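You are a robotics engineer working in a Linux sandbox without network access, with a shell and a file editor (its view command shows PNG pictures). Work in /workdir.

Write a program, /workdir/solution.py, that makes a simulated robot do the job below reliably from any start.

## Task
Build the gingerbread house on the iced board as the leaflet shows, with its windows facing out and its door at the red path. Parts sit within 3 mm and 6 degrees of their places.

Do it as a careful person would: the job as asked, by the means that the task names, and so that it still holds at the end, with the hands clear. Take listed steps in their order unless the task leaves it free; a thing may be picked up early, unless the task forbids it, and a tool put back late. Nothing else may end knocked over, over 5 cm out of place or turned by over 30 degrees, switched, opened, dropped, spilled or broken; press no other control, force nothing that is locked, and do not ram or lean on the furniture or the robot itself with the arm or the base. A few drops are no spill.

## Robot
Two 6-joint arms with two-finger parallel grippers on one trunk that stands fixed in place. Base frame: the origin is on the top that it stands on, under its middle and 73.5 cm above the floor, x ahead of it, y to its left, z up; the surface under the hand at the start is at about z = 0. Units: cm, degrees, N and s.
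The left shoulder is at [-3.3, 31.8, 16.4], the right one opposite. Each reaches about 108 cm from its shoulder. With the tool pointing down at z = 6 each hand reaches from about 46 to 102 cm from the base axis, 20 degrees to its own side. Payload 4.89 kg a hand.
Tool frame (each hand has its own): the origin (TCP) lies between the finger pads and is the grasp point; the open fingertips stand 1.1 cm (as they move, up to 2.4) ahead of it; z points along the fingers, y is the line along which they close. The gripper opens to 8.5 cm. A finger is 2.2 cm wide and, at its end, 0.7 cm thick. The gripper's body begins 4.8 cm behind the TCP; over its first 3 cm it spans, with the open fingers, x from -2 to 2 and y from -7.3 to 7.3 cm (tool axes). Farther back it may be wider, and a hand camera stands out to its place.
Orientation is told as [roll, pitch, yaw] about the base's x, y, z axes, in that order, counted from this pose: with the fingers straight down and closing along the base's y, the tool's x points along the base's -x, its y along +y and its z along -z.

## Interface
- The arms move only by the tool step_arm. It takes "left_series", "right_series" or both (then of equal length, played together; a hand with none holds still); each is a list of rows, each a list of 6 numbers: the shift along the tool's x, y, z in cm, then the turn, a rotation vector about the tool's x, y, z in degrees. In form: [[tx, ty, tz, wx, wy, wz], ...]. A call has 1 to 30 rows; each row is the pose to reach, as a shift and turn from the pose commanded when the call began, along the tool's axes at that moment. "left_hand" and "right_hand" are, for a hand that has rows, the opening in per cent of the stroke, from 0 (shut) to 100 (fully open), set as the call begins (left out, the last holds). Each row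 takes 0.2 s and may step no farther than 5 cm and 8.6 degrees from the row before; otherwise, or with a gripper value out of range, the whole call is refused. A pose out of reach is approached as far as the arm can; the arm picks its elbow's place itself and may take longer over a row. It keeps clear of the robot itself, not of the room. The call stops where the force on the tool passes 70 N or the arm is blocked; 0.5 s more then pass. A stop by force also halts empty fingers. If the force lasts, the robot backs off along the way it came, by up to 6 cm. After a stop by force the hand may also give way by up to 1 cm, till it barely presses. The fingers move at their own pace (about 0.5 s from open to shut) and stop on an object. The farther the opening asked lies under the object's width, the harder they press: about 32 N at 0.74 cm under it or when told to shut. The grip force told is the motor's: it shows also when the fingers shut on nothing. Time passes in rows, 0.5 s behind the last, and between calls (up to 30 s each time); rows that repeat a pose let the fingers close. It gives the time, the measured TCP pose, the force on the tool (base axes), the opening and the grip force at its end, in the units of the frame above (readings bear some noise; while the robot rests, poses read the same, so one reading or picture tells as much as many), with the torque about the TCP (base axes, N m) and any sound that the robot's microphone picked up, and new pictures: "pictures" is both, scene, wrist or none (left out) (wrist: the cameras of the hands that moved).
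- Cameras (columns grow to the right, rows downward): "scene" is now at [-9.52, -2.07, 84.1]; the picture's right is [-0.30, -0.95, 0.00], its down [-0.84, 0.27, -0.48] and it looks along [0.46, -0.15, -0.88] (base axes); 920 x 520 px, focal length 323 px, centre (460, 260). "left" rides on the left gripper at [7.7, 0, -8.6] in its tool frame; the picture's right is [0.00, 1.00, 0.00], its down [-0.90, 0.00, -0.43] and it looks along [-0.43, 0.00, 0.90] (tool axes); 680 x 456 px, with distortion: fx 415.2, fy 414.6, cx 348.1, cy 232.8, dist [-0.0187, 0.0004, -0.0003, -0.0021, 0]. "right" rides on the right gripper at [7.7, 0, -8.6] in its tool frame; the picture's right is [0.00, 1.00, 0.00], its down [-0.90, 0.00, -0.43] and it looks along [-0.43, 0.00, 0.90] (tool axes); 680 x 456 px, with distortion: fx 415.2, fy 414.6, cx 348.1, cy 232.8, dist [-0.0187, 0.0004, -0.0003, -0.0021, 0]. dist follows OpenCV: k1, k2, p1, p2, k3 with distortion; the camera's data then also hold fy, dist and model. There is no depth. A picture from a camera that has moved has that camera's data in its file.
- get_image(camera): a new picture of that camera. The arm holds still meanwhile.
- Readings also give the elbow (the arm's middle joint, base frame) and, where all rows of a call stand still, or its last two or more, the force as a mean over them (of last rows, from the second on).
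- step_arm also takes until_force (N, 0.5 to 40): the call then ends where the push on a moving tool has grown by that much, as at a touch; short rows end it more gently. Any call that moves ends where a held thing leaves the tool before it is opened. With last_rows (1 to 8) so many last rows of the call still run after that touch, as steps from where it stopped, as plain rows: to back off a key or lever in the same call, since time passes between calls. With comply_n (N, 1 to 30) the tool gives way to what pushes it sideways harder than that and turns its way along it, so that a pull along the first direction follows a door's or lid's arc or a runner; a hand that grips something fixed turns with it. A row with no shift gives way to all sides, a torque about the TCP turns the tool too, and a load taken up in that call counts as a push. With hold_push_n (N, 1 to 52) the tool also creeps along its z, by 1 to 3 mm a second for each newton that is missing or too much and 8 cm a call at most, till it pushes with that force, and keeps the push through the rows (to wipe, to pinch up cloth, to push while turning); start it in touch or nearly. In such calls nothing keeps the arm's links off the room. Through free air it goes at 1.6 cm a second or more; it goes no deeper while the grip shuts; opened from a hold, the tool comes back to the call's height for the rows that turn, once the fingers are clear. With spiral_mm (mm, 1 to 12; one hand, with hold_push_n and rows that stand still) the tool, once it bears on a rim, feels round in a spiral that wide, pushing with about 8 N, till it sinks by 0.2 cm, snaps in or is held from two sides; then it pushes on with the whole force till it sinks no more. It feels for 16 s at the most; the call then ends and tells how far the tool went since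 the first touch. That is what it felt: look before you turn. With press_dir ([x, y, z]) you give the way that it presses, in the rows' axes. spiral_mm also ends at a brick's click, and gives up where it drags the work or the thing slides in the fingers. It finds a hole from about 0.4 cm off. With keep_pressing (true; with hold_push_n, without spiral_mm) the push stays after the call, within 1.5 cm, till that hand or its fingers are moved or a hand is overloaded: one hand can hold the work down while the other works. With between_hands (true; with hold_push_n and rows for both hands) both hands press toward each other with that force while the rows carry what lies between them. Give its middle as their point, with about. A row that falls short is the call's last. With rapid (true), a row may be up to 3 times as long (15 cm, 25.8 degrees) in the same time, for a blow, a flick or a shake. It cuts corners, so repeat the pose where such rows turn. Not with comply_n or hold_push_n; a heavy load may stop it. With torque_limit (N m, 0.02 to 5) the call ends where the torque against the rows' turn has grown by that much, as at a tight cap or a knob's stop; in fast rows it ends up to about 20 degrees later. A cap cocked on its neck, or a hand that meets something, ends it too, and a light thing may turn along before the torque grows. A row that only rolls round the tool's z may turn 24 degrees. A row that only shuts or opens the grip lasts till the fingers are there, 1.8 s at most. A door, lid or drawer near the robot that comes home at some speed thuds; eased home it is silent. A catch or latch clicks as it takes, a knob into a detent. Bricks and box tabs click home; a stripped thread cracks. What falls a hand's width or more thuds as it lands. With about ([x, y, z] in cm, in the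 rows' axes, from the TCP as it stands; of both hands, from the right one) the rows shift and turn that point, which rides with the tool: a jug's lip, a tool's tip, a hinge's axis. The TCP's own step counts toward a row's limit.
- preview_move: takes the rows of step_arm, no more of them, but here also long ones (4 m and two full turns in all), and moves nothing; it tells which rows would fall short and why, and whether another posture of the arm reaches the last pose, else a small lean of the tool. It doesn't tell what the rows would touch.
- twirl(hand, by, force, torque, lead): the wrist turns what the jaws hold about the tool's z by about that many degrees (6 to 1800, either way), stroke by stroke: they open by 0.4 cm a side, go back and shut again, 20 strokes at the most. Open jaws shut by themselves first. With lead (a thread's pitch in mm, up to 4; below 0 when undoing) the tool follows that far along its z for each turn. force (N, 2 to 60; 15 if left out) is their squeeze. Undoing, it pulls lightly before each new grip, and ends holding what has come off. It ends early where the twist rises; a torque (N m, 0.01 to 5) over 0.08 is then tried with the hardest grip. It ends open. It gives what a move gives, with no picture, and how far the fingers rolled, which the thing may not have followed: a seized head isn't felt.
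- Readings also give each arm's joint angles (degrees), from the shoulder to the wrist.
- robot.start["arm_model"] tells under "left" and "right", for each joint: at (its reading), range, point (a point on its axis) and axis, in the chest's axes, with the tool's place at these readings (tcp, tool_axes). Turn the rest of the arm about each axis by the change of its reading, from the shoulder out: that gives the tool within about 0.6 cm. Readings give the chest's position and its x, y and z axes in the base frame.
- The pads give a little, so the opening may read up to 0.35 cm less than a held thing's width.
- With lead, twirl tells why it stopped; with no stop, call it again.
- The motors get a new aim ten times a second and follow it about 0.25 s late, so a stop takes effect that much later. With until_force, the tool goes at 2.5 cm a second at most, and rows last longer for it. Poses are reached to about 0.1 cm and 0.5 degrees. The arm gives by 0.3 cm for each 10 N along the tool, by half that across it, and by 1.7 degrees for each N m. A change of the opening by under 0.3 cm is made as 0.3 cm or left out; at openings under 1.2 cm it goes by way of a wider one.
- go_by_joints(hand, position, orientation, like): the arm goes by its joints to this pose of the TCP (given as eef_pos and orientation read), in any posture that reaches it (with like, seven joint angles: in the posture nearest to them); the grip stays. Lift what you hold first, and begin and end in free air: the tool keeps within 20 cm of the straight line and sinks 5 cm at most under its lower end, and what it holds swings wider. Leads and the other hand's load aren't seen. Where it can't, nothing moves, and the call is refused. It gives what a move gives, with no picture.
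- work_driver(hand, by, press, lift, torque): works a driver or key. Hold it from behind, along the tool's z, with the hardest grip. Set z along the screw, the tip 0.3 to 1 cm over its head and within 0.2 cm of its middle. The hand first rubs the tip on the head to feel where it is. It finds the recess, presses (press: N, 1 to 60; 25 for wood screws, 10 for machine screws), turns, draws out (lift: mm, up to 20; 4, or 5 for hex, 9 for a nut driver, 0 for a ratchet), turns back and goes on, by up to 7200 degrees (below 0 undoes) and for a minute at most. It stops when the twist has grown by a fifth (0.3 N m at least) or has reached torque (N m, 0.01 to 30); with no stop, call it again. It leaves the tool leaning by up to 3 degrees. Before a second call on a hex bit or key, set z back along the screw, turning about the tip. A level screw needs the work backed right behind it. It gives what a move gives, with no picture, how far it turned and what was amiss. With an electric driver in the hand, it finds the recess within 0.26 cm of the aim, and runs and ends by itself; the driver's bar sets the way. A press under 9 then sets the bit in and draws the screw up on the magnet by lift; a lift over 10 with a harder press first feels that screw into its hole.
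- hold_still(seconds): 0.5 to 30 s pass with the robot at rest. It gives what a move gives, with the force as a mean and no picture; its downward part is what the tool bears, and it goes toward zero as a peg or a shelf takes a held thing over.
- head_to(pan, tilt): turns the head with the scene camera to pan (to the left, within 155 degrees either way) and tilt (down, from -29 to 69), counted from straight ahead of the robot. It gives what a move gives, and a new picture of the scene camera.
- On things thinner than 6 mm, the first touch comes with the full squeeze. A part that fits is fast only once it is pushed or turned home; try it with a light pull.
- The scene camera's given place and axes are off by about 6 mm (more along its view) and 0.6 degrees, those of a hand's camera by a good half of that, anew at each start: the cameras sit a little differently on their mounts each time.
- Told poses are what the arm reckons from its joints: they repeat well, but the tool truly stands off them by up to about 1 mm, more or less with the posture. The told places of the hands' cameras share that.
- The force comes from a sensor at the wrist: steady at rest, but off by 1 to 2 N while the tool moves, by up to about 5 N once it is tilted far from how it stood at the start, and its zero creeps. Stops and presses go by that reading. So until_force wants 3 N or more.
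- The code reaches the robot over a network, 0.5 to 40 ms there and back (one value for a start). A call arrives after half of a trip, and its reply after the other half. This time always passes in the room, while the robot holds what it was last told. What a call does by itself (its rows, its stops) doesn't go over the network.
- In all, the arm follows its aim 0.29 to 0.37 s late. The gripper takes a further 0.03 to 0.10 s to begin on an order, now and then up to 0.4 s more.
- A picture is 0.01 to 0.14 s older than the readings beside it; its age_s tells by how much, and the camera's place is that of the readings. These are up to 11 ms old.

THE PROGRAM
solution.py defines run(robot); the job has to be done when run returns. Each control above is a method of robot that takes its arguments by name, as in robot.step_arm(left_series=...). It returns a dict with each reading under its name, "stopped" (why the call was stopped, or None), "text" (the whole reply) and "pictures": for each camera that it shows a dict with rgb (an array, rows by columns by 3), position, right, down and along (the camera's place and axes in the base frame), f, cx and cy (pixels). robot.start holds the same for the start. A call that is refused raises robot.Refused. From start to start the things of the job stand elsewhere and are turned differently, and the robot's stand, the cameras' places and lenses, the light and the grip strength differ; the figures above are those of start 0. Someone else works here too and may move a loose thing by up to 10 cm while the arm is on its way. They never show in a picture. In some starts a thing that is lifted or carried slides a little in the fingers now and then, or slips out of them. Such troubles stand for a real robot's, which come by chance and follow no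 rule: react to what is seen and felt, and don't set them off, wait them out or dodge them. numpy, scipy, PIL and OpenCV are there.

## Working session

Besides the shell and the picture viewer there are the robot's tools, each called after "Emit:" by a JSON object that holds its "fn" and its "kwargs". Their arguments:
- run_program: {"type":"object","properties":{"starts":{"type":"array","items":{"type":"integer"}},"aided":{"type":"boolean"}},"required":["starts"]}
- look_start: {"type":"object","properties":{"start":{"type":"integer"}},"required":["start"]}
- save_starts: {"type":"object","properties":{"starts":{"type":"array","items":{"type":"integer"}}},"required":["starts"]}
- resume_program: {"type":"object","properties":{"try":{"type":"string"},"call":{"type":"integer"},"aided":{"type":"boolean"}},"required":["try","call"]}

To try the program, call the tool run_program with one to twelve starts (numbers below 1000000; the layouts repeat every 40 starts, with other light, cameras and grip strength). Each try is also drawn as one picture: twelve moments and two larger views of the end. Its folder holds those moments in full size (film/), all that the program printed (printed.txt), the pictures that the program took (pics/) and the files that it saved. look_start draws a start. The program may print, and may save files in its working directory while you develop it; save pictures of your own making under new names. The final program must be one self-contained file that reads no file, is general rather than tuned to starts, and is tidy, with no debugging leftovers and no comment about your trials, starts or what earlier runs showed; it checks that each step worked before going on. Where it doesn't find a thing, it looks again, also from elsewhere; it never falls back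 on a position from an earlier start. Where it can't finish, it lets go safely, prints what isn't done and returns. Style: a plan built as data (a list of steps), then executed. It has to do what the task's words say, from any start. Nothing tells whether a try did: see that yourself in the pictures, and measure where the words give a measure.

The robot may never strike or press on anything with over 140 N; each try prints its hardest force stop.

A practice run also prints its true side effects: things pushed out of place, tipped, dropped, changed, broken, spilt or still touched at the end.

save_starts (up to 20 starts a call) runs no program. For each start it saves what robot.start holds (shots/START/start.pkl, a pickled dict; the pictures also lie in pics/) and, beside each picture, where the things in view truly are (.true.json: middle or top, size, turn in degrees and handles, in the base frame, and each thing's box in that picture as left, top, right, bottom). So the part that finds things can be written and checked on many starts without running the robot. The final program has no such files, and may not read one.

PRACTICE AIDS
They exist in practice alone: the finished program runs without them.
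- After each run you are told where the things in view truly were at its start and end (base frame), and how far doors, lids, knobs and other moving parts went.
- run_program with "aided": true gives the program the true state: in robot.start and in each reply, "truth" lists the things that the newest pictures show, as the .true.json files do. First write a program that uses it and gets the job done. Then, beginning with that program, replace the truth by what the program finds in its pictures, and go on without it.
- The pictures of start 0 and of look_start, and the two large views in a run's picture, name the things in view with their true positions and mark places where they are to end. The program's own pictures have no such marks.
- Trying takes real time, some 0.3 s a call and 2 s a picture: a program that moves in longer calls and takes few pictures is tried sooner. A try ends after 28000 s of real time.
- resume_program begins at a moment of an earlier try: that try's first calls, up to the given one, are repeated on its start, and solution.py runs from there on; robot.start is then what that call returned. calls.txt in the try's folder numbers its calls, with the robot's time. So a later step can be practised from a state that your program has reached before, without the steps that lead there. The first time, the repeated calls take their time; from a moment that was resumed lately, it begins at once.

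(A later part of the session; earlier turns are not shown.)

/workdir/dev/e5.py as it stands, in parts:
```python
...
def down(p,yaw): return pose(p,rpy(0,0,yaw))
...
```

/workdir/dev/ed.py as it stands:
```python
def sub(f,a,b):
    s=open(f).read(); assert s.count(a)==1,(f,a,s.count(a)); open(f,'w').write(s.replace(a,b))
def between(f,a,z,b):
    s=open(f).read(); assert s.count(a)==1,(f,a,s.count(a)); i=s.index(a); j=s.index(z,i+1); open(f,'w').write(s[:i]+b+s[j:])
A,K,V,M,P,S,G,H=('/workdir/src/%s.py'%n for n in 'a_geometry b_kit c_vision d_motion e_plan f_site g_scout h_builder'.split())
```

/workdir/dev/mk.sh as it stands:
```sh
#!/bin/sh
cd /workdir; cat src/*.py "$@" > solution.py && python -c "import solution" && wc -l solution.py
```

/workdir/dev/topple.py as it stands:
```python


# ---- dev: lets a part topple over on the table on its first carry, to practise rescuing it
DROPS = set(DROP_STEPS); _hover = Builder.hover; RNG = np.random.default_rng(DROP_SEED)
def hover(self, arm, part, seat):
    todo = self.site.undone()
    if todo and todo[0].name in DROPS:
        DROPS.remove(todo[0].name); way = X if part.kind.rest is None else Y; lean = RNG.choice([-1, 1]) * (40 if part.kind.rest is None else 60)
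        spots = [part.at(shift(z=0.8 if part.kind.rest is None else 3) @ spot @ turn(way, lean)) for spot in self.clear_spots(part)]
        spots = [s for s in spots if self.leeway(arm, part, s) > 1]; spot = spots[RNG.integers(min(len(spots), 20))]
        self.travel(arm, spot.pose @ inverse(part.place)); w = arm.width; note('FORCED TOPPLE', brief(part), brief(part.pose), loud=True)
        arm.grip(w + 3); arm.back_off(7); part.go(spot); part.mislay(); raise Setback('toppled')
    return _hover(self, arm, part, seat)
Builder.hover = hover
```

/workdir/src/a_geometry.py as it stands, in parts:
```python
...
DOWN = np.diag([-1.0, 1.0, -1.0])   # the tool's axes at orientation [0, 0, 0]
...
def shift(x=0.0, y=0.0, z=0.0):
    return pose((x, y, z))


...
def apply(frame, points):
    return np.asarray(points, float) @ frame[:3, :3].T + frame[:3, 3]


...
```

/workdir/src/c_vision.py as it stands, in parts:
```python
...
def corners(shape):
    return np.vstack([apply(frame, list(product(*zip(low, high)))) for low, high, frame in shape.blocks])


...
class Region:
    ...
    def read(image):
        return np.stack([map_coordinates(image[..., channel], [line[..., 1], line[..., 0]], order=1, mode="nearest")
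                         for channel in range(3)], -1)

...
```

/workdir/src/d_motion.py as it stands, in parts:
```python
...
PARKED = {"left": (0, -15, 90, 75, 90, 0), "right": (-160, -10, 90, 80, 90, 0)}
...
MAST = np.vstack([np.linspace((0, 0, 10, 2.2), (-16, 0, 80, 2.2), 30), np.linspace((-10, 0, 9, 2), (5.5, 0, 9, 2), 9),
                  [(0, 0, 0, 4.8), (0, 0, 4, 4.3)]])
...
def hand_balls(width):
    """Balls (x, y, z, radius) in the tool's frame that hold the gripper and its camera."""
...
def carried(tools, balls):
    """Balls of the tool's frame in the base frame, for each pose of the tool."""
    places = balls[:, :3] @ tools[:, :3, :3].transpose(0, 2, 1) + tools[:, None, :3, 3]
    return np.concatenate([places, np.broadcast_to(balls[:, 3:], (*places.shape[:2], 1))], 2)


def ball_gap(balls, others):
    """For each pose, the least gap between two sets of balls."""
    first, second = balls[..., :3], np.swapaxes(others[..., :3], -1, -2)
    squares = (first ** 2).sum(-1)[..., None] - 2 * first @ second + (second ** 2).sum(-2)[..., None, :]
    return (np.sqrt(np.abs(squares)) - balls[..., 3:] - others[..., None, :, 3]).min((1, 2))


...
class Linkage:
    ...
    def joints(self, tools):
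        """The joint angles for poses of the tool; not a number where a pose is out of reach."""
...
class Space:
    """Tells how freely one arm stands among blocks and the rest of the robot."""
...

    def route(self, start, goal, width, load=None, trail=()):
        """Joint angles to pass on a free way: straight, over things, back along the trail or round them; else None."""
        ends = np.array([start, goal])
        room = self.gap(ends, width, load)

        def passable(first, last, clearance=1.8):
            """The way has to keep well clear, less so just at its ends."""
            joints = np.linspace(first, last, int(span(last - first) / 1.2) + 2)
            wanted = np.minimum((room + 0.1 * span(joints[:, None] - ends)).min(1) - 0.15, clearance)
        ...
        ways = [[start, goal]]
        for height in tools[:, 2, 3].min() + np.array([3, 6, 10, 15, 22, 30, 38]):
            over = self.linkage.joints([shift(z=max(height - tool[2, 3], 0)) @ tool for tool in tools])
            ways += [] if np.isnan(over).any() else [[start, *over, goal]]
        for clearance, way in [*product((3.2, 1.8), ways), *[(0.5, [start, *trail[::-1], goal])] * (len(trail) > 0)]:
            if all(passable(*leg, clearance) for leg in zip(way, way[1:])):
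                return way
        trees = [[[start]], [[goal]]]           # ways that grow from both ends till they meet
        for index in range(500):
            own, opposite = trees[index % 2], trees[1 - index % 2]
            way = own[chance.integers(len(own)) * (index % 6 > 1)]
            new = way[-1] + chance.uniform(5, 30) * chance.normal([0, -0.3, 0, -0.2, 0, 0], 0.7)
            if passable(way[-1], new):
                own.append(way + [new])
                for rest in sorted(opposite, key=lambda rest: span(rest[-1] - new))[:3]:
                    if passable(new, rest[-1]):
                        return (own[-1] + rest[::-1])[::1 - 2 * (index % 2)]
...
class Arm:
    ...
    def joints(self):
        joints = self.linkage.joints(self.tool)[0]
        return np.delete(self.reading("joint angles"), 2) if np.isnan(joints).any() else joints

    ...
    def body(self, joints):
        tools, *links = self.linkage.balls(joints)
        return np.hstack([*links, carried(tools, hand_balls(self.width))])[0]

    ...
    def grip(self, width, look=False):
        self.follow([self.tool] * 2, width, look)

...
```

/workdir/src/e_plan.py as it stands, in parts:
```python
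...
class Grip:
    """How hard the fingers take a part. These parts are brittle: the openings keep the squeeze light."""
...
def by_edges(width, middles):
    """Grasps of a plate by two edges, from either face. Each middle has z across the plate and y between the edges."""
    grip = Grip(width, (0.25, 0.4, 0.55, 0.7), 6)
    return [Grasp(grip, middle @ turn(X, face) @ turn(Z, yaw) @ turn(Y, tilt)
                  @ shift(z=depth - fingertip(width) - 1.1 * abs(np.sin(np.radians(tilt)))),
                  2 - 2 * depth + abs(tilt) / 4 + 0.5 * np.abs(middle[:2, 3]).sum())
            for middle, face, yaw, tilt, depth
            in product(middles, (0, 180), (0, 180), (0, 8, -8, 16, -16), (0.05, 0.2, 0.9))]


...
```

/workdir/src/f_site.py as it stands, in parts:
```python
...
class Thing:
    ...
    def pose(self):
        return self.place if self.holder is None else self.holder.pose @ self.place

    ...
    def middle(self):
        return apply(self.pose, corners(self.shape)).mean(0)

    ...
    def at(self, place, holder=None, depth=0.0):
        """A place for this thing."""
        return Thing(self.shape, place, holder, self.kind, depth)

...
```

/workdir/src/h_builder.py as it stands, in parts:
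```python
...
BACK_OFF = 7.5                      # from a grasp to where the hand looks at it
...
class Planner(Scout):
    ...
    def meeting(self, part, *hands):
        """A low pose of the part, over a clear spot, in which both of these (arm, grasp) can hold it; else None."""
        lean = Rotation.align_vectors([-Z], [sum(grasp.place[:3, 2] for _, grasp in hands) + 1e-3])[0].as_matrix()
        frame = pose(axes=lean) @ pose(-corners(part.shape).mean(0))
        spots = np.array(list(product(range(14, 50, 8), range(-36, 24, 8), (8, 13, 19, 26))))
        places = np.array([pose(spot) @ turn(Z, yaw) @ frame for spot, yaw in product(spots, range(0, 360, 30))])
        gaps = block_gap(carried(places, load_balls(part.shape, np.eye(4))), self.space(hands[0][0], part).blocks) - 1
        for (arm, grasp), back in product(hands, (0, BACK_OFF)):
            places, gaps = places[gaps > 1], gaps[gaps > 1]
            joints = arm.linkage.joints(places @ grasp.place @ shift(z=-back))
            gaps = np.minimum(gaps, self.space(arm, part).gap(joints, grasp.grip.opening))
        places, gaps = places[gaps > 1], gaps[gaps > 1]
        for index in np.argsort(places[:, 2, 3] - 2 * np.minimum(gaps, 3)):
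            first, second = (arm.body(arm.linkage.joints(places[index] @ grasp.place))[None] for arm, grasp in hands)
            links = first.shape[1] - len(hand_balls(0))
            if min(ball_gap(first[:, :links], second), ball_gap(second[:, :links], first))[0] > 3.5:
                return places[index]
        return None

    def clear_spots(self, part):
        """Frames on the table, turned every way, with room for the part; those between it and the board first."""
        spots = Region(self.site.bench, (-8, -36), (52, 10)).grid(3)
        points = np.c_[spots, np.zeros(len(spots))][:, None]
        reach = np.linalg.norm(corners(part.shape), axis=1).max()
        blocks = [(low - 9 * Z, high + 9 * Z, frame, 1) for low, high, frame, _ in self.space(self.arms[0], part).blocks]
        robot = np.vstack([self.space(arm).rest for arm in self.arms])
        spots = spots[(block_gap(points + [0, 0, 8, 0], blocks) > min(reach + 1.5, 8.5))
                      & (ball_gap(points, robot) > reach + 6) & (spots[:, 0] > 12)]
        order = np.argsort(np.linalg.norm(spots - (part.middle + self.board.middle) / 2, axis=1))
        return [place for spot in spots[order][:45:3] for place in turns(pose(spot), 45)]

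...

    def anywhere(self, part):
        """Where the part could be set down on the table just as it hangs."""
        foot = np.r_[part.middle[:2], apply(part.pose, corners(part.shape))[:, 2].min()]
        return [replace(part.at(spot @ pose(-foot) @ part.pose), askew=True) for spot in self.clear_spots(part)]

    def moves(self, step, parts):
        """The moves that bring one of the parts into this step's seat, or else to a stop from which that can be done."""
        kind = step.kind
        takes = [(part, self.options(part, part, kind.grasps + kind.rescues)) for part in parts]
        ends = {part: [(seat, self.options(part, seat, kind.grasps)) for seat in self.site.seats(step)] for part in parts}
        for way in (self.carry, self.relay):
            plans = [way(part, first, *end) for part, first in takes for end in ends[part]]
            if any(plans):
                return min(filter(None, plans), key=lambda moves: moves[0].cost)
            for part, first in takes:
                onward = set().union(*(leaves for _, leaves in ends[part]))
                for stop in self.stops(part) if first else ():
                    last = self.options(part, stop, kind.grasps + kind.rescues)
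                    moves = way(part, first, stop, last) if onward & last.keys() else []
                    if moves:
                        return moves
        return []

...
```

```bash
cd /workdir && cat > /tmp/e.py <<'E'
exec(open('/workdir/dev/ed.py').read())
sub(P,"grip = Grip(width, (0.25, 0.4, 0.55, 0.7), 6)","grip = Grip(width, (0.3, 0.42, 0.52), 3.6)")
sub(P,"2 - 2 * depth + abs(tilt) / 4 + 0.5 * np.abs(middle[:2, 3]).sum())","2 - 2 * depth + abs(tilt) / 4 + 0.45 * np.square(middle[:2, 3]).sum())")
between(H,"        for index in np.argsort(places[:, 2, 3] - 2 * np.minimum(gaps, 3)):","    def clear_spots",'''        for place in places[np.argsort(places[:, 2, 3] - 2 * np.minimum(gaps, 3))]:
            first, second = (arm.body(arm.linkage.joints(place @ grasp.place))[None] for arm, grasp in hands)
            links = first.shape[1] - len(hand_balls(0))
            if min(ball_gap(first[:, :links], second), ball_gap(second[:, :links], first))[0] > 3.5:
                taker, grasp = hands[1]
                space = Space(taker.linkage, self.space(taker, part).blocks, np.vstack([MAST, first[0] + [0, 0, 0, 1.3]]))
                ready = taker.linkage.joints(place @ grasp.place @ shift(z=-BACK_OFF))[0]
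                if space.route(np.array(PARKED[taker.side], float), ready, grasp.grip.opening, tries=0):
                    return place
        return None

''')
sub(M,"def route(self, start, goal, width, load=None, trail=()):","def route(self, start, goal, width, load=None, trail=(), tries=500):")
sub(M,"for index in range(500):","for index in range(tries):")
between(H,"    def anywhere(self, part):","    def moves(",'''    def anywhere(self, part):
        """Where the held part could be let go just over the table: as it hangs, or with the fingers straight down."""
        spots, hand = [], hand_balls(part.grasp.grip.width)
        for tool in (pose(axes=DOWN), part.holder.tool):
            place, balls = tool @ part.place, carried(tool[None], hand)[0]
            points = apply(place, corners(part.shape))
            foot = np.r_[points.mean(0)[:2], min(points[:, 2].min(), (balls[:, 2] - balls[:, 3]).min() - 0.15)]
            spots += [replace(part.at(spot @ pose(-foot) @ place), askew=True) for spot in self.clear_spots(part)]
        return spots

''')
E
python /tmp/e.py && cat dev/flat.py && timeout 550 python dev/flat.py 'left wall' 4 2 0 2>&1 | cut -c1-220 | tail -20
```

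```text
# flat.py kind count layouts... : can the planner rescue a plate that lies flat at random spots?
import sys; A=sys.argv[1:]; sys.argv=sys.argv[:1]; __name__='x'
exec(open('/workdir/dev/plan.py').read())
rng=np.random.default_rng(0)
for n in map(int,A[2:]):
    b=world(n); st=[s for s in PLAN if A[0] in s.name][0]
    for s in PLAN[:PLAN.index(st)]:
        ps=[p for p in b.site.all(s.kind.shape) if p.step is None]
        if ps: ps[0].go(b.site.seats(s)[0]); ps[0].step=s
    parts=[p for p in b.site.all(st.kind.shape) if p.step is None]; part=parts[0]; a,z=part.middle,(b.board.pose@st.seats[0])[:3,3]; out=[]; t0=time.process_time()
    solid=[(lo,hi,t.pose@f,1) for t in b.site.things if t is not part for lo,hi,f in t.shape.blocks]; cs=corners(part.shape)
    while len(out)<int(A[1]):
        c=a+rng.uniform(0,1.1)*(z-a)+rng.normal(0,6,3); P=turn(Z,rng.uniform(0,360))@turn(X,rng.choice([90,-90]))@pose(-cs.mean(0))
        on=block_distance(apply(inverse(b.board.pose),np.r_[c[:2],1]),np.array([-12,-8.5,-9]),np.array([12,8.5,9]))<0
        P=shift(c[0],c[1],.33+2.1*on)@P; balls=load_balls(part.shape,P); balls[:,2]+=.1; balls[:,3]=0
        if min(block_distance(apply(inverse(f),balls[:,:3]),lo,hi).min() for lo,hi,f,_ in solid)<0.02: continue
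        part.go(Thing(part.shape,P,askew=True)); m=b.moves(st,[part]); tk=b.options(part,part,st.kind.grasps+st.kind.rescues)
        out.append(('B' if on else '')+(f"{'RS'[m[-1].goal.holder is not b.board]}{m[0].cost:.0f}" if m else f'X{len(tk)}'))
    print(n,' '.join(out),f'{time.process_time()-t0:.0f}s',flush=True)
2 BR6 BR6 R4 BR6 18s
0 BR6 BR6 BR6 BR6 18s
```

```bash
cd /workdir && python - <<'E'
exec(open('/workdir/dev/ed.py').read())
sub('/workdir/dev/topple.py',"spot = spots[RNG.integers(min(len(spots), 20))]","\n        if not spots: return _hover(self, arm, part, seat)\n        spot = spots[RNG.integers(min(len(spots), 20))]")
sub('/workdir/dev/topple.py',"> 1]; \n","> 1]\n")
E
dev/mk.sh dev/tail.py
```

```text
2334 solution.py
```

Emit:
{"fn": "run_program", "kwargs": {"starts": [43,55,49,47,72,58,71,79], "aided": true}}

```text
start 43: the program ran to its end; ended at 940 s after 318 calls; force stops 0; side effects: none; picture: runs/037_start43/film.png
truly, at the start (base frame, cm): iced stone board middle [35.0, -9.7, 1.1], turned -91.0 degrees; gingerbread wall middle [23.5, 11.5, 3.4], turned -90.0 degrees; gingerbread wall middle [29.5, 11.5, 3.4], turned -90.0 degrees; door gable middle [35.5, 11.5, 5.9], turned -90.0 degrees; window gable middle [41.5, 11.5, 6.6], turned -90.0 degrees; gingerbread roof middle [3.9, -29.3, 1.1], turned -106.0 degrees; gingerbread roof middle [30.4, -34.1, 1.1], turned 169.0 degrees; pink ridge wafer middle [16.6, -15.3, 0.8], turned -88.0 degrees; red chimney middle [13.6, -8.9, 1.5], turned 167.0 degrees; biscuit tree middle [43.5, -35.5, 3.7], turned -90.0 degrees; biscuit tree middle [43.5, -28.7, 3.7], turned -90.0 degrees; orange lollipop middle [56.3, -39.7, 1.2], turned 155.0 degrees; gingerbread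 leaflet middle [57.4, -11.5, 13.3], turned -91.0 degrees; black round brush middle [38.0, 31.0, 6.9], turned -90.0 degrees
truly, at the end (base frame, cm): iced stone board middle [35.0, -9.7, 1.1], turned -91.0 degrees; gingerbread wall middle [35.0, -6.1, 4.4], turned 179.0 degrees; gingerbread wall middle [35.0, -13.3, 4.4], turned -1.0 degrees; door gable middle [31.0, -9.6, 6.9], turned -91.0 degrees; window gable middle [39.1, -9.7, 7.6], turned 89.0 degrees; gingerbread roof middle [35.0, -13.8, 8.9], turned -91.0 degrees; gingerbread roof middle [35.1, -5.5, 8.9], turned 89.0 degrees; pink ridge wafer middle [35.0, -9.7, 11.7], turned -91.0 degrees; red chimney middle [39.0, -9.6, 13.9], turned 89.0 degrees; biscuit tree middle [37.8, -18.7, 4.7], turned -91.0 degrees; biscuit tree middle [30.6, -0.7, 4.7], turned -90.0 degrees; orange lollipop middle [29.1, -18.2, 4.1], turned -142.0 degrees; black round brush middle [38.0, 31.0, 6.9], turned -90.0 degrees; pink round brush middle [38.0, 36.0, 6.9], turned -90.0 degrees
VERDICT OK
calls 318 clock 939.7 cpu 101

start 55: the program ran to its end; ended at 1077 s after 371 calls; force stops 0; side effects: none; picture: runs/037_start55/film.png
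truly, at the start (base frame, cm): iced stone board middle [41.7, -14.9, 1.1], turned -89.0 degrees; gingerbread wall middle [28.5, 6.5, 3.4], turned -90.0 degrees; gingerbread wall middle [34.5, 6.5, 3.4], turned -90.0 degrees; door gable middle [40.5, 6.5, 5.9], turned -90.0 degrees; window gable middle [46.5, 6.5, 6.6], turned -90.0 degrees; gingerbread roof middle [17.4, -31.1, 1.1], turned -146.0 degrees; gingerbread roof middle [34.4, -37.9, 1.1], turned 173.0 degrees; pink ridge wafer middle [20.2, -9.3, 0.8], turned 138.0 degrees; red chimney middle [41.4, -40.2, 1.5], turned -59.0 degrees; biscuit tree middle [48.5, -40.5, 3.7], turned -90.0 degrees; biscuit tree middle [48.5, -33.7, 3.7], turned -90.0 degrees; gingerbread leaflet middle [63.0, -15.4, 13.3], turned -90.0 degrees; black round brush middle [43.0, 26.0, 6.9], turned -90.0 degrees; pink round brush middle [43.0, 31.0, 6.9], turned -90.0 degrees
truly, at the end (base frame, cm): iced stone board middle [41.7, -14.9, 1.1], turned -89.0 degrees; gingerbread wall middle [41.6, -11.3, 4.4], turned -179.0 degrees; gingerbread wall middle [41.8, -18.5, 4.4], turned 1.0 degrees; door gable middle [37.6, -15.0, 6.9], turned -89.0 degrees; window gable middle [45.7, -14.8, 7.6], turned 91.0 degrees; gingerbread roof middle [41.8, -19.0, 8.9], turned -89.0 degrees; gingerbread roof middle [41.6, -10.8, 8.9], turned 91.0 degrees; pink ridge wafer middle [41.7, -14.9, 11.7], turned 91.0 degrees; red chimney middle [45.8, -14.7, 13.9], turned -179.0 degrees; biscuit tree middle [44.9, -23.9, 4.7], turned -89.0 degrees; biscuit tree middle [37.0, -6.1, 4.7], turned -88.0 degrees; orange lollipop middle [36.1, -23.6, 4.1], turned -142.0 degrees; pink round brush middle [43.0, 31.0, 6.9], turned -90.0 degrees;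 black round brush middle [43.0, 26.0, 6.9], turned -90.0 degrees; red paint pot middle [33.0, 31.5, 1.2], turned -90.0 degrees
right tree: the tree slipped out of the fingers.
VERDICT OK
calls 371 clock 1076.9 cpu 111

start 49: the program ran to its end; ended at 1044 s after 343 calls; force stops 0; side effects: none; picture: runs/037_start49/film.png
truly, at the start (base frame, cm): iced stone board middle [42.1, -56.9, 1.1], turned -89.0 degrees; gingerbread wall middle [28.5, -33.5, 3.4], turned -90.0 degrees; gingerbread wall middle [34.5, -33.5, 3.4], turned -90.0 degrees; door gable middle [40.5, -33.5, 5.9], turned -90.0 degrees; window gable middle [46.5, -33.5, 6.6], turned -90.0 degrees; gingerbread roof middle [19.6, -83.0, 1.1], turned -138.0 degrees; gingerbread roof middle [17.1, -67.1, 1.1], turned 118.0 degrees; red chimney middle [30.1, -86.5, 1.5], turned -107.0 degrees; biscuit tree middle [48.5, -80.5, 3.7], turned -90.0 degrees; biscuit tree middle [48.5, -73.7, 3.7], turned -90.0 degrees; orange lollipop middle [44.5, -81.2, 1.1], turned 20.0 degrees; pink round brush middle [43.0, -9.0, 6.9], turned -90.0 degrees; black round brush middle [43.0, -14.0, 6.9], turned -90.0 degrees; red paint pot middle [33.0, -8.5, 1.2], turned -90.0 degrees; paint set leaflet middle [62.9, 10.0, 13.3], turned -90.0 degrees; paint stand middle [38.2, 10.0, 1.5], turned -90.0 degrees
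truly, at the end (base frame, cm): iced stone board middle [42.1, -56.9, 1.1], turned -89.0 degrees; gingerbread wall middle [42.1, -53.3, 4.4], turned -180.0 degrees; gingerbread wall middle [42.2, -60.5, 4.4], turned 1.0 degrees; door gable middle [38.1, -57.0, 6.9], turned -90.0 degrees; window gable middle [46.1, -56.9, 7.6], turned 91.0 degrees; gingerbread roof middle [42.1, -52.8, 8.9], turned 91.0 degrees; gingerbread roof middle [42.2, -61.0, 8.9], turned -89.0 degrees; pink ridge wafer middle [42.2, -56.9, 11.7], turned -89.0 degrees; red chimney middle [46.2, -56.8, 13.9], turned -179.0 degrees; biscuit tree middle [45.2, -65.9, 4.7], turned -89.0 degrees; biscuit tree middle [37.5, -48.0, 4.7], turned -90.0 degrees; orange lollipop middle [36.4, -65.5, 4.1], turned -176.0 degrees; water pot middle [31.5, 36.0, 3.3], turned -90.0 degrees; paint set leaflet middle [62.9, 10.0, 13.3], turned -90.0 degrees
left wall: the wall slipped out of the fingers.
VERDICT OK
calls 343 clock 1044.0 cpu 103

start 47: the program ran to its end; ended at 1469 s after 477 calls; force stops 0; side effects: none; picture: runs/037_start47/film.png
truly, at the start (base frame, cm): iced stone board middle [36.3, -39.4, 1.1], turned -88.0 degrees; gingerbread wall middle [23.5, -18.5, 3.4], turned -90.0 degrees; gingerbread wall middle [29.5, -18.5, 3.4], turned -90.0 degrees; door gable middle [35.5, -18.5, 5.9], turned -90.0 degrees; window gable middle [41.5, -18.5, 6.6], turned -90.0 degrees; gingerbread roof middle [11.9, -64.9, 1.1], turned -108.0 degrees; gingerbread roof middle [32.9, -71.0, 1.1], turned 160.0 degrees; pink ridge wafer middle [19.8, -40.5, 0.8], turned -5.0 degrees; red chimney middle [17.1, -22.0, 1.5], turned 16.0 degrees; biscuit tree middle [43.5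, -65.5, 3.7], turned -90.0 degrees; biscuit tree middle [43.5, -58.7, 3.7], turned -90.0 degrees; black round brush middle [38.0, 1.0, 6.9], turned -90.0 degrees; pink round brush middle [38.0, 6.0, 6.9], turned -90.0 degrees; red paint pot middle [28.0, 6.5, 1.2], turned -90.0 degrees; paint set leaflet middle [57.9, 25.0, 13.3], turned -90.0 degrees; blue paint pot middle [20.5, 6.5, 1.2], turned -90.0 degrees
truly, at the end (base frame, cm): iced stone board middle [36.3, -39.4, 1.1], turned -88.0 degrees; gingerbread wall middle [36.1, -35.8, 4.4], turned -178.0 degrees; gingerbread wall middle [36.4, -43.0, 4.4], turned 2.0 degrees; door gable middle [32.3, -39.5, 6.9], turned -88.0 degrees; window gable middle [40.2, -39.3, 7.6], turned 92.0 degrees; gingerbread roof middle [36.5, -43.6, 8.9], turned -89.0 degrees; gingerbread roof middle [36.2, -35.3, 8.9], turned 91.0 degrees; pink ridge wafer middle [36.2, -39.5, 11.7], turned 91.0 degrees; red chimney middle [40.3, -39.4, 13.9], turned -88.0 degrees; biscuit tree middle [39.6, -48.4, 4.7], turned -88.0 degrees; biscuit tree middle [31.5, -30.5, 4.7], turned -88.0 degrees; orange lollipop middle [30.8, -48.1, 4.1], turned 176.0 degrees; paint set leaflet middle [57.9, 25.0, 13.3], turned -90.0 degrees; paint stand middle [33.2, 25.0, 1.5], turned -90.0 degrees; pink round brush middle [38.0, 6.0, 6.9], turned -90.0 degrees
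left wall: the wall does not go in.
chimney: the fingers found no hold on the chimney.
chimney: the fingers found no hold on the chimney.
VERDICT OK
calls 477 clock 1468.9 cpu 182

start 72: the program ran to its end; ended at 1056 s after 339 calls; force stops 0; side effects: none; picture: runs/037_start72/film.png
truly, at the start (base frame, cm): iced stone board middle [37.2, -10.3, 1.1], turned -88.0 degrees; gingerbread wall middle [23.5, 11.5, 3.4], turned -90.0 degrees; gingerbread wall middle [29.5, 11.5, 3.4], turned -90.0 degrees; door gable middle [35.5, 11.5, 5.9], turned -90.0 degrees; window gable middle [41.5, 11.5, 6.6], turned -90.0 degrees; gingerbread roof middle [17.0, -24.3, 1.1], turned 94.0 degrees; gingerbread roof middle [32.1, -32.8, 1.1], turned -172.0 degrees; pink ridge wafer middle [21.3, -7.4, 0.8], turned 44.0 degrees; red chimney middle [12.6, -9.4, 1.5], turned 51.0 degrees; biscuit tree middle [43.5, -35.5, 3.7], turned -90.0 degrees; biscuit tree middle [43.5, -28.7, 3.7], turned -90.0 degrees; orange lollipop middle [40.7, -43.5, 1.2], turned -178.0 degrees; gingerbread leaflet middle [57.9, -11.0, 13.3], turned -90.0 degrees; black round brush middle [38.0, 31.0, 6.9], turned -90.0 degrees; pink round brush middle [38.0, 36.0, 6.9], turned -90.0 degrees
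truly, at the end (base frame, cm): iced stone board middle [37.2, -10.3, 1.1], turned -88.0 degrees; gingerbread wall middle [37.0, -6.8, 4.4], turned -177.0 degrees; gingerbread wall middle [37.3, -14.0, 4.4], turned 2.0 degrees; door gable middle [33.2, -10.5, 6.9], turned -88.0 degrees; window gable middle [41.2, -10.3, 7.6], turned 92.0 degrees; gingerbread roof middle [37.0, -6.3, 8.9], turned 92.0 degrees; gingerbread roof middle [37.3, -14.5, 8.9], turned -88.0 degrees; pink ridge wafer middle [37.2, -10.4, 11.7], turned 92.0 degrees; red chimney middle [41.1, -10.3, 13.9], turned -88.0 degrees; biscuit tree middle [40.6, -19.2, 4.7], turned -87.0 degrees; biscuit tree middle [32.3, -1.6, 4.7], turned -88.0 degrees; orange lollipop middle [31.7, -19.0, 4.1], turned -138.0 degrees; black round brush middle [38.0, 31.0, 6.9], turned -90.0 degrees; pink round brush middle [38.0, 36.0, 6.9], turned -90.0 degrees
left wall: did not find all of the kit.
VERDICT OK
calls 339 clock 1056.3 cpu 132

start 58: the program ran to its end; ended at 1115 s after 363 calls; force stops 0; side effects: none; picture: runs/037_start58/film.png
truly, at the start (base frame, cm): iced stone board middle [35.2, -10.5, 1.1], turned -91.0 degrees; gingerbread wall middle [23.5, 11.5, 3.4], turned -90.0 degrees; gingerbread wall middle [29.5, 11.5, 3.4], turned -90.0 degrees; door gable middle [35.5, 11.5, 5.9], turned -90.0 degrees; window gable middle [41.5, 11.5, 6.6], turned -90.0 degrees; gingerbread roof middle [9.7, -20.2, 1.1], turned -45.0 degrees; gingerbread roof middle [23.8, -35.8, 1.1], turned -9.0 degrees; pink ridge wafer middle [13.9, -4.0, 0.8], turned -83.0 degrees; red chimney middle [18.1, 2.3, 1.5], turned -113.0 degrees; biscuit tree middle [43.5, -35.5, 3.7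], turned -90.0 degrees; biscuit tree middle [43.5, -28.7, 3.7], turned -90.0 degrees; orange lollipop middle [39.1, -41.5, 1.2], turned 169.0 degrees; gingerbread leaflet middle [57.9, -11.0, 13.3], turned -90.0 degrees; black round brush middle [38.0, 31.0, 6.9], turned -90.0 degrees; pink round brush middle [38.0, 36.0, 6.9], turned -90.0 degrees
truly, at the end (base frame, cm): iced stone board middle [35.2, -10.5, 1.1], turned -91.0 degrees; gingerbread wall middle [35.3, -6.9, 4.4], turned 179.0 degrees; gingerbread wall middle [35.2, -14.0, 4.4], turned -1.0 degrees; door gable middle [31.2, -10.5, 6.9], turned -91.0 degrees; window gable middle [39.3, -10.6, 7.6], turned 89.0 degrees; gingerbread roof middle [35.3, -6.4, 8.9], turned 89.0 degrees; gingerbread roof middle [35.2, -14.7, 8.9], turned -91.0 degrees; pink ridge wafer middle [35.2, -10.6, 11.7], turned -91.0 degrees; red chimney middle [39.2, -10.5, 13.9], turned 89.0 degrees; biscuit tree middle [38.2, -19.5, 4.7], turned -91.0 degrees; biscuit tree middle [30.8, -1.4, 4.7], turned -91.0 degrees; orange lollipop middle [29.4, -18.9, 4.1], turned -142.0 degrees; black round brush middle [38.0, 31.0, 6.9], turned -90.0 degrees; pink round brush middle [38.0, 36.0, 6.9], turned -90.0 degrees
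right roof: the left arm was stopped on its way.
lollipop: the hand touched something on its way to the lollipop.
VERDICT OK
calls 363 clock 1114.8 cpu 139

start 71: the program ran to its end; ended at 890 s after 299 calls; force stops 0; side effects: none; picture: runs/037_start71/film.png
truly, at the start (base frame, cm): iced stone board middle [36.1, -50.3, 1.1], turned -90.0 degrees; gingerbread wall middle [23.5, -28.5, 3.4], turned -90.0 degrees; gingerbread wall middle [29.5, -28.5, 3.4], turned -90.0 degrees; door gable middle [35.5, -28.5, 5.9], turned -90.0 degrees; window gable middle [41.5, -28.5, 6.6], turned -90.0 degrees; gingerbread roof middle [17.2, -63.2, 1.1], turned 44.0 degrees; gingerbread roof middle [32.8, -77.5, 1.1], turned -178.0 degrees; pink ridge wafer middle [16.0, -43.8, 0.8], turned 180.0 degrees; red chimney middle [13.6, -82.0, 1.5], turned 143.0 degrees; biscuit tree middle [43.5, -75.5, 3.7], turned -90.0 degrees; orange lollipop middle [6.2, -67.4, 1.2], turned -19.0 degrees; pink round brush middle [38.0, -4.0, 6.9], turned -90.0 degrees; black round brush middle [38.0, -9.0, 6.9], turned -90.0 degrees; paint set leaflet middle [57.9, 15.0, 13.3], turned -90.0 degrees; red paint pot middle [28.0, -3.5, 1.2], turned -90.0 degrees; paint stand middle [33.2, 15.0, 1.5], turned -90.0 degrees
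truly, at the end (base frame, cm): iced stone board middle [36.1, -50.3, 1.1], turned -90.0 degrees; gingerbread wall middle [36.0, -46.6, 4.4], turned -180.0 degrees; gingerbread wall middle [36.1, -53.8, 4.4], turned 0.0 degrees; door gable middle [32.1, -50.2, 6.9], turned -90.0 degrees; window gable middle [40.1, -50.2, 7.6], turned 90.0 degrees; gingerbread roof middle [36.2, -54.3, 8.9], turned -90.0 degrees; gingerbread roof middle [36.0, -46.1, 8.9], turned 90.0 degrees; pink ridge wafer middle [36.0, -50.2, 11.7], turned -89.0 degrees; red chimney middle [40.1, -50.2, 13.9], turned 1.0 degrees; biscuit tree middle [39.2, -59.3, 4.7], turned -90.0 degrees; biscuit tree middle [31.5, -41.3, 4.7], turned -90.0 degrees; orange lollipop middle [30.3, -58.9, 4.1], turned 171.0 degrees; paint set leaflet middle [57.9, 15.0, 13.3], turned -90.0 degrees
VERDICT OK
calls 299 clock 890.3 cpu 76

start 79: the program ran to its end; ended at 1275 s after 395 calls; force stops 0; side effects: none; picture: runs/037_start79/film.png
truly, at the start (base frame, cm): iced stone board middle [40.6, -34.6, 1.1], turned -91.0 degrees; gingerbread wall middle [28.5, -13.5, 3.4], turned -90.0 degrees; gingerbread wall middle [34.5, -13.5, 3.4], turned -90.0 degrees; door gable middle [40.5, -13.5, 5.9], turned -90.0 degrees; window gable middle [46.5, -13.5, 6.6], turned -90.0 degrees; gingerbread roof middle [27.9, -55.7, 1.1], turned -10.0 degrees; pink ridge wafer middle [15.9, -28.1, 0.8], turned 133.0 degrees; red chimney middle [29.3, -65.8, 1.5], turned 21.0 degrees; biscuit tree middle [48.5, -60.5, 3.7], turned -90.0 degrees; biscuit tree middle [48.5, -53.7, 3.7], turned -90.0 degrees; orange lollipop middle [39.8, -54.6, 1.2], turned 10.0 degrees; black round brush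 middle [43.0, 6.0, 6.9], turned -90.0 degrees; pink round brush middle [43.0, 11.0, 6.9], turned -90.0 degrees; red paint pot middle [33.0, 11.5, 1.2], turned -90.0 degrees; blue paint pot middle [25.5, 11.5, 1.2], turned -90.0 degrees; gingerbread leaflet middle [63.2, -40.6, 13.3], turned -89.0 degrees
truly, at the end (base frame, cm): iced stone board middle [40.6, -34.6, 1.1], turned -91.0 degrees; gingerbread wall middle [40.6, -31.0, 4.4], turned 179.0 degrees; gingerbread wall middle [40.5, -38.2, 4.4], turned -1.0 degrees; door gable middle [36.5, -34.5, 6.9], turned -91.0 degrees; window gable middle [44.6, -34.7, 7.6], turned 89.0 degrees; gingerbread roof middle [40.4, -38.7, 8.9], turned -92.0 degrees; gingerbread roof middle [40.7, -30.4, 8.9], turned 88.0 degrees; pink ridge wafer middle [40.6, -34.6, 11.7], turned 88.0 degrees; red chimney middle [44.6, -34.7, 13.9], turned 179.0 degrees; biscuit tree middle [48.1, -44.5, 2.4], turned -86.0 degrees; biscuit tree middle [36.3, -25.6, 4.7], turned -91.0 degrees; orange lollipop middle [39.8, -54.6, 1.2], turned 10.0 degrees; paint set leaflet middle [62.9, 30.0, 13.3], turned -90.0 degrees; pink round brush middle [43.0, 11.0, 6.9], turned -90.0 degrees; paint stand middle [38.2, 30.0, 1.5], turned -90.0 degrees; black round brush middle [43.0, 6.0, 6.9], turned -90.0 degrees
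chimney: the fingers found no hold on the chimney.
right tree: the tree does not go in.
right tree: found no way to reach the tree.
right tree: found no way to reach the tree.
right tree: found no way to reach the tree.
right tree: found no way to reach the tree.
right tree: found no way to reach the tree.
right tree: found no way to reach the tree.
right tree: found no way to reach the tree.
right tree: found no way to reach the tree.
right tree: found no way to reach the tree.
right tree: found no way to reach the tree.
right tree: found no way to reach the tree.
Not done: right tree, lollipop.
VERDICT ['right tree off 5.29 tilt 90 yaw 5', 'lollipop off 13.03 tilt 95 yaw 0']
calls 395 clock 1274.8 cpu 100
```

```bash
cd /workdir && cat dev/tr.sh; awk '/do chimney/{f=1} f' runs/037_start79/trace.txt | grep -v "measure\|identify" | sed 's/^ *//' | cut -c1-170 | awk '/do right tree/{n++} n<3' | head -150
```

```text
#!/bin/sh
# trace without the routine lines
grep -v -E "sight  -> True|\] gauge|\] hover|clear_hands|\] take  -> True|measure \( *\) (plate rack|rack|board)|\] sight  [a-z]|identify .*None|\] let_go|f 0\.[012] F|set_in  ->|\] set_in|\] deliver|\] take (left|right)|post_watcher (left|right)|post_watcher  -> (left|right)" runs/$1/trace.txt | sed -e 's/^ *//' -e 's/fit_views whole -> //' -e 's/gingerbread //g' -e 's/measure ( *) //' -e 's/TRUE held off (tool)/TRUE/' -e 's/stopped in row.*force on.*/touch/' -e 's/iced stone //' -e 's/  */ /g' | cut -c1-${2:-150}
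[170 502s] do chimney
[170 502s] clear_hands 
[170 502s] choose chimney -> (Move(2.12 right chimney <29.39,-65.89,-0.01 h20.9 t0.0> grasp2.0<0.00,0.00,3.30 h180.0 t0.0> to chimney<44.53,-34.70,12.50 h-91.4 t0.4>)) 
[170 502s] take right chimney grasp2.0<0.00,0.00,3.30 h180.0 t0.0>
[173 510s]   . right w 4.0 f 0.0 F [1.3, 4.2, -1.9] z 26.25  
[174 513s] sight  chimney
[174 513s] sight  -> True 
[175 516s]   . right w 4.0 f 0.2 F [0.0, -0.3, 0.2] z 6.86  
[175 516s] sight  chimney
[175 516s] sight  -> True 
[176 520s]   . right w 4.0 f 0.1 F [0.3, 0.2, 0.3] z 3.31  
[176 520s] sight  chimney
[176 520s] sight  -> True 
[177 520s]   . right w 4.0 f 0.0 F [0.4, -0.1, 0.1] z 3.32  
[178 522s]   . right w 2.41 f 0.0 F [0.4, -0.1, 0.3] z 3.31  
[179 523s]   . right w 1.85 f 0.1 F [0.3, 0.1, 0.1] z 3.32 stopped in row 2 (right hand): the held thing left the tool; the comma 
[180 524s]   . right w 2.44 f 0.0 F [0.3, -0.1, 0.3] z 3.32  
[181 526s]   . right w 1.85 f 0.0 F [0.4, -0.3, 0.4] z 3.31  
[181 526s] let_go right 
[182 527s]   . right w 3.44 f 0.0 F [0.3, 0.0, 0.2] z 3.31  
[183 529s] SETBACK in take the fingers found no hold on the chimney
[183 529s] do chimney
[183 529s] clear_hands 
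[183 529s] retrieve chimney
[184 531s]   . right w 8.51 f 0.0 F [0.2, -0.1, -0.1] z 10.77  
[189 548s] seek  -> (<29.38,-66.03,-0.02 h110.4 t0.7> 0.58) cpu5.9
[189 548s] NOTED chimney <29.38,-66.03,-0.02 h110.4 t0.7> askew True depth 0.0 (array([-0.07,  0.12,  0.02]), 20.0, 0)
[189 548s] inspect 
[195 584s] sits (   ) wafer -> True 
[195 584s] choose chimney -> (Move(1.35 right chimney <29.38,-66.03,-0.02 h110.4 t0.7> grasp2.0<0.00,0.00,3.30 h-0.0 t0.0> to chimney<44.63,-34.66,12.42 h-91.3 t0.2>)) 
[195 584s] take right chimney grasp2.0<0.00,0.00,3.30 h-0.0 t0.0>
[196 586s]   . right w 4.03 f 0.0 F [0.8, 3.2, -0.9] z 18.59  
[197 591s] sight  chimney
[197 591s] sight  -> True 
[198 594s]   . right w 4.03 f 0.0 F [0.2, 0.1, 0.5] z 6.88  
[198 594s] sight  chimney
[198 594s] sight  -> True 
[199 598s]   . right w 4.03 f 0.1 F [0.1, -0.5, 0.4] z 3.32  
[199 598s] sight  chimney
[199 598s] sight  -> True 
[200 599s]   . right w 4.03 f 0.0 F [-0.3, -0.3, 0.1] z 3.43  
[201 600s]   . right w 2.44 f 0.0 F [-0.3, -0.4, -0.1] z 3.43  
[202 601s]   . right w 1.96 f 3.8 F [0.0, -0.4, 0.2] z 3.43  
[203 603s]   TRUE held off (tool) [0.11 0.01 0.11] yaw 21.0 tilt 0 vs <29.34,-66.03,3.12 h110.6 t1.0>
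[203 603s] take  -> True 
[203 603s] deliver right chimney chimney<44.63,-34.66,12.42 h-91.3 t0.2>
[203 603s] set_in right chimney chimney<44.63,-34.66,12.42 h-91.3 t0.2>
[203 603s] hover right chimney chimney<44.63,-34.66,12.42 h-91.3 t0.2>
[204 609s]   TRUE held off (tool) [0.05 0.06 0.17] yaw 165.0 tilt 1 vs <44.47,-38.07,18.27 h-104.9 t0.3>
[205 611s]   TRUE held off (tool) [0.05 0.03 0.15] yaw 179.0 tilt 1 vs <44.63,-34.66,16.65 h-91.3 t0.3>
[205 611s] post_watcher right chimney <44.61,-34.64,12.43 h-91.2 t0.2>
[206 613s]   . left w 8.51 f 0.0 F [0.8, 0.3, -0.4] z 43.53  
[207 617s] post_watcher  -> left 
[208 618s]   TRUE held off (tool) [0.04 0.03 0.15] yaw 179.0 tilt 1 vs <44.63,-34.67,16.65 h-91.3 t0.3>
[208 618s] gauge right chimney ( ) 0.20
[208 618s] fit_held  -> (<44.63,-34.69,16.73 h-91.3 t0.0> 0.67) 
[209 620s]   TRUE held off (tool) [0.04 0.03 0.16] yaw 179.0 tilt 1 vs <44.63,-34.67,16.66 h-91.3 t0.3>
[210 626s]   . right w 1.96 f 3.3 F [0.3, -0.3, 0.1] z 16.23  
[210 626s]   TRUE held off (tool) [0.1  0.07 0.11] yaw 179.0 tilt 1 vs <44.58,-34.60,12.91 h-90.8 t0.3>
[211 628s]   . right w 1.96 f 3.7 F [0.0, -0.2, 2.2] z 15.85  
[211 628s]   TRUE held off (tool) [0.08 0.04 0.13] yaw 179.0 tilt 1 vs <44.65,-34.62,12.53 h-91.3 t0.3>
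[211 628s] lower right chimney <44.61,-34.64,12.43 h-91.2 t0.2> [-0.  0.  1.] .. -> 0.10 
[211 628s] let_go right 
[212 630s]   . right w 3.44 f 0.4 F [0.3, -0.1, 0.3] z 15.73  
[215 634s] set_in  -> ( ) cpu1.2
[215 634s] sits ( ) chimney -> True 
[215 634s] NOTED chimney <44.61,-34.64,12.43 h-91.2 t0.2> chimney (array([-0.  , -0.06, -0.03]), 179.0, 0)
[215 634s] do left tree
[215 634s] clear_hands 
[215 634s] choose left tree -> (Move(0.66 right tree <48.54,-53.66,0.40 h-89.9 t0.1> grasp0.6<0.00,0.00,5.95 h-0.0 t0.0> to tree<36.32,-25.48,1.35 h-91.2 t0.2>)) 
[215 634s] take right tree grasp0.6<0.00,0.00,5.95 h-0.0 t0.0>
[217 641s]   . right w 2.63 f 0.0 F [-0.1, -0.2, -0.4] z 23.23  
[218 643s] sight  tree
[218 643s] sight  -> True 
[219 646s]   . right w 2.63 f 0.0 F [-0.1, -0.2, 0.3] z 10.01  
[219 646s] sight  tree
[219 646s] sight  -> True 
[220 650s]   . right w 2.63 f 0.1 F [0.0, 0.0, 0.3] z 6.37  
[220 650s] sight  tree
[220 650s] sight  -> True 
[221 651s]   . right w 2.63 f 0.1 F [0.0, 0.1, 0.5] z 6.37  
[222 652s]   . right w 1.32 f 0.0 F [0.0, -0.4, 0.2] z 6.31  
[223 653s]   . right w 0.59 f 4.5 F [-0.1, -0.2, 0.3] z 6.31  
[224 655s]   TRUE held off (tool) [ 0.02 -0.01 -0.  ] yaw -90.0 tilt 0 vs <48.51,-53.67,4.60 h-89.8 t0.3>
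[224 655s] take  -> True 
[224 655s] deliver right tree tree<36.32,-25.48,1.35 h-91.2 t0.2>
[224 655s] set_in right tree tree<36.32,-25.48,1.35 h-91.2 t0.2>
[224 655s] hover right tree tree<36.32,-25.48,1.35 h-91.2 t0.2>
[225 660s]   TRUE held off (tool) [ 0.01  0.05 -0.  ] yaw -91.0 tilt 0 vs <36.34,-25.49,5.10 h-91.3 t0.1>
[225 660s] post_watcher right tree <36.33,-25.51,1.33 h-91.3 t0.2>
[227 667s] post_watcher  -> left 
[228 668s]   TRUE held off (tool) [ 0.01  0.05 -0.  ] yaw -91.0 tilt 0 vs <36.34,-25.49,5.10 h-91.3 t0.1>
[228 668s] gauge right tree ( ) 0.20
[228 668s] trace  -> (<36.34,-25.54,5.12 h-91.3 t0.2> 0.66) 
[229 670s]   TRUE held off (tool) [0.03 0.09 0.02] yaw -91.0 tilt 1 vs <36.41,-25.48,5.02 h-91.3 t0.4>
[230 676s]   . right w 0.59 f 4.4 F [0.0, -0.5, 1.0] z 7.31  
[230 676s]   TRUE held off (tool) [ 0.05  0.04 -0.02] yaw -91.0 tilt 0 vs <36.34,-25.55,1.38 h-91.3 t0.1>
[230 676s] lower right tree <36.33,-25.51,1.33 h-91.3 t0.2> [-0.  0.  1.] .. -> 0.05 
[230 676s] let_go right 
[231 677s]   . right w 1.99 f 0.0 F [0.0, -0.3, -0.1] z 7.3  
[234 682s] set_in  -> ( ) cpu1.5
[234 682s] sits ( ) tree -> True 
[234 682s] NOTED tree <36.33,-25.51,1.33 h-91.3 t0.2> left tree (array([-0.02, -0.1 ,  0.07]), -91.0, 0)
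[234 682s] do right tree
[234 682s] clear_hands 
[234 682s] choose right tree -> (Move(0.59 right tree <48.59,-60.45,0.37 h-89.8 t0.1> grasp0.6<0.00,0.00,5.95 h-0.0 t0.0> to tree<43.42,-43.68,1.38 h-91.3 t0.2>)) 
[234 682s] take right tree grasp0.6<0.00,0.00,5.95 h-0.0 t0.0>
[237 690s]   . right w 2.6 f 0.0 F [-0.3, -0.3, -0.3] z 14.74  
[238 695s] sight  tree
[238 695s] sight  -> True 
[239 698s]   . right w 2.6 f 0.1 F [-0.3, 0.1, 0.1] z 9.94  
[239 698s] sight  tree
[239 698s] sight  -> True 
[240 701s]   . right w 2.6 f 0.0 F [0.1, -0.4, 0.3] z 6.27  
[240 701s] sight  tree
[240 701s] sight  -> True 
[241 702s]   . right w 2.6 f 0.1 F [0.3, -0.4, 0.2] z 6.35  
[242 704s]   . right w 1.29 f 0.0 F [0.2, -0.3, -0.2] z 6.34  
[243 705s]   . right w 0.59 f 7.8 F [1.1, -0.6, 0.3] z 6.34  
[244 707s]   TRUE held off (tool) [-0.03  0.03  1.55] yaw -90.0 tilt 0 vs <48.43,-60.43,4.55 h-89.7 t0.1>
[244 707s] take  -> True 
[244 707s] deliver right tree tree<43.42,-43.68,1.38 h-91.3 t0.2>
[244 707s] set_in right tree tree<43.42,-43.68,1.38 h-91.3 t0.2>
[244 707s] hover right tree tree<43.42,-43.68,1.38 h-91.3 t0.2>
[245 709s]   TRUE held off (tool) [0.06 0.05 1.48] yaw -91.0 tilt 0 vs <43.46,-43.75,5.08 h-91.3 t0.2>
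[245 709s] post_watcher right tree <43.43,-43.70,1.35 h-91.3 t0.0>
[246 716s] post_watcher  -> left 
[247 717s]   TRUE held off (tool) [-0.03  0.08  1.48] yaw -91.0 tilt 0 vs <43.48,-43.74,5.08 h-91.2 t0.2>
[247 717s] gauge right tree ( ) 0.20
[247 717s] trace  -> (<43.47,-44.36,5.11 h-91.2 t0.5> 0.54) 
[248 718s]   TRUE held off (tool) [-0.67  0.07  1.6 ] yaw -91.0 tilt 0 vs <43.46,-43.66,5.10 h-91.2 t0.1>
[249 721s]   . right w 0.59 f 7.0 F [0.4, -0.5, 1.1] z 9.6 stopped in row 9 (right hand): the force on the tool changed by as muc 
[249 721s]   TRUE held off (tool) [-0.67  0.03  1.55] yaw -91.0 tilt 1 vs <43.41,-43.77,3.65 h-91.6 t0.3>
[250 722s]   TRUE held off (tool) [-0.65  0.02  1.56] yaw -91.0 tilt 1 vs <43.40,-43.75,3.77 h-91.6 t0.3>
[250 722s] lower right tree <43.43,-43.70,1.35 h-91.3 t0.0> [0. 0. 1.] .. -> 2.41 
[251 724s]   TRUE held off (tool) [-0.64  0.05  1.57] yaw -91.0 tilt 0 vs <43.43,-43.73,5.07 h-91.6 t0.1>
[253 726s]   TRUE held off (tool) [-0.63  0.05  1.57] yaw -91.0 tilt 0 vs <43.43,-43.72,5.07 h-91.6 t0.2>
[253 726s] gauge right tree ( ) 0.00
[253 726s] trace  -> (<43.43,-43.68,5.02 h-91.6 t0.7> 0.57) 
[254 727s]   TRUE held off (tool) [-0.66  0.08  1.52] yaw -91.0 tilt 1 vs <43.45,-43.64,5.03 h-91.2 t0.3>
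[255 730s]   . right w 0.59 f 7.0 F [0.1, -0.7, 0.2] z 9.6 stopped in row 10 (right hand): the force on the tool changed by as mu 
[255 730s]   TRUE held off (tool) [-0.67  0.08  1.5 ] yaw -91.0 tilt 1 vs <43.35,-43.75,3.61 h-91.2 t0.3>
[256 731s]   TRUE held off (tool) [-0.67  0.07  1.51] yaw -91.0 tilt 1 vs <43.34,-43.75,3.72 h-91.2 t0.3>
[256 731s] lower right tree <43.43,-43.70,1.35 h-91.3 t0.0> [0. 0. 1.] .. -> 2.37 
[257 733s]   TRUE held off (tool) [-0.61  0.08  1.47] yaw -91.0 tilt 1 vs <43.48,-43.69,5.08 h-91.3 t0.2>
[257 733s] SETBACK in set_in the tree does not go in
[257 733s] do right tree
[257 733s] clear_hands 
[257 733s] deliver right tree tree<48.59,-60.45,0.36 h-89.8 t0.1>
[257 733s] set_in right tree tree<48.59,-60.45,0.36 h-89.8 t0.1>
```

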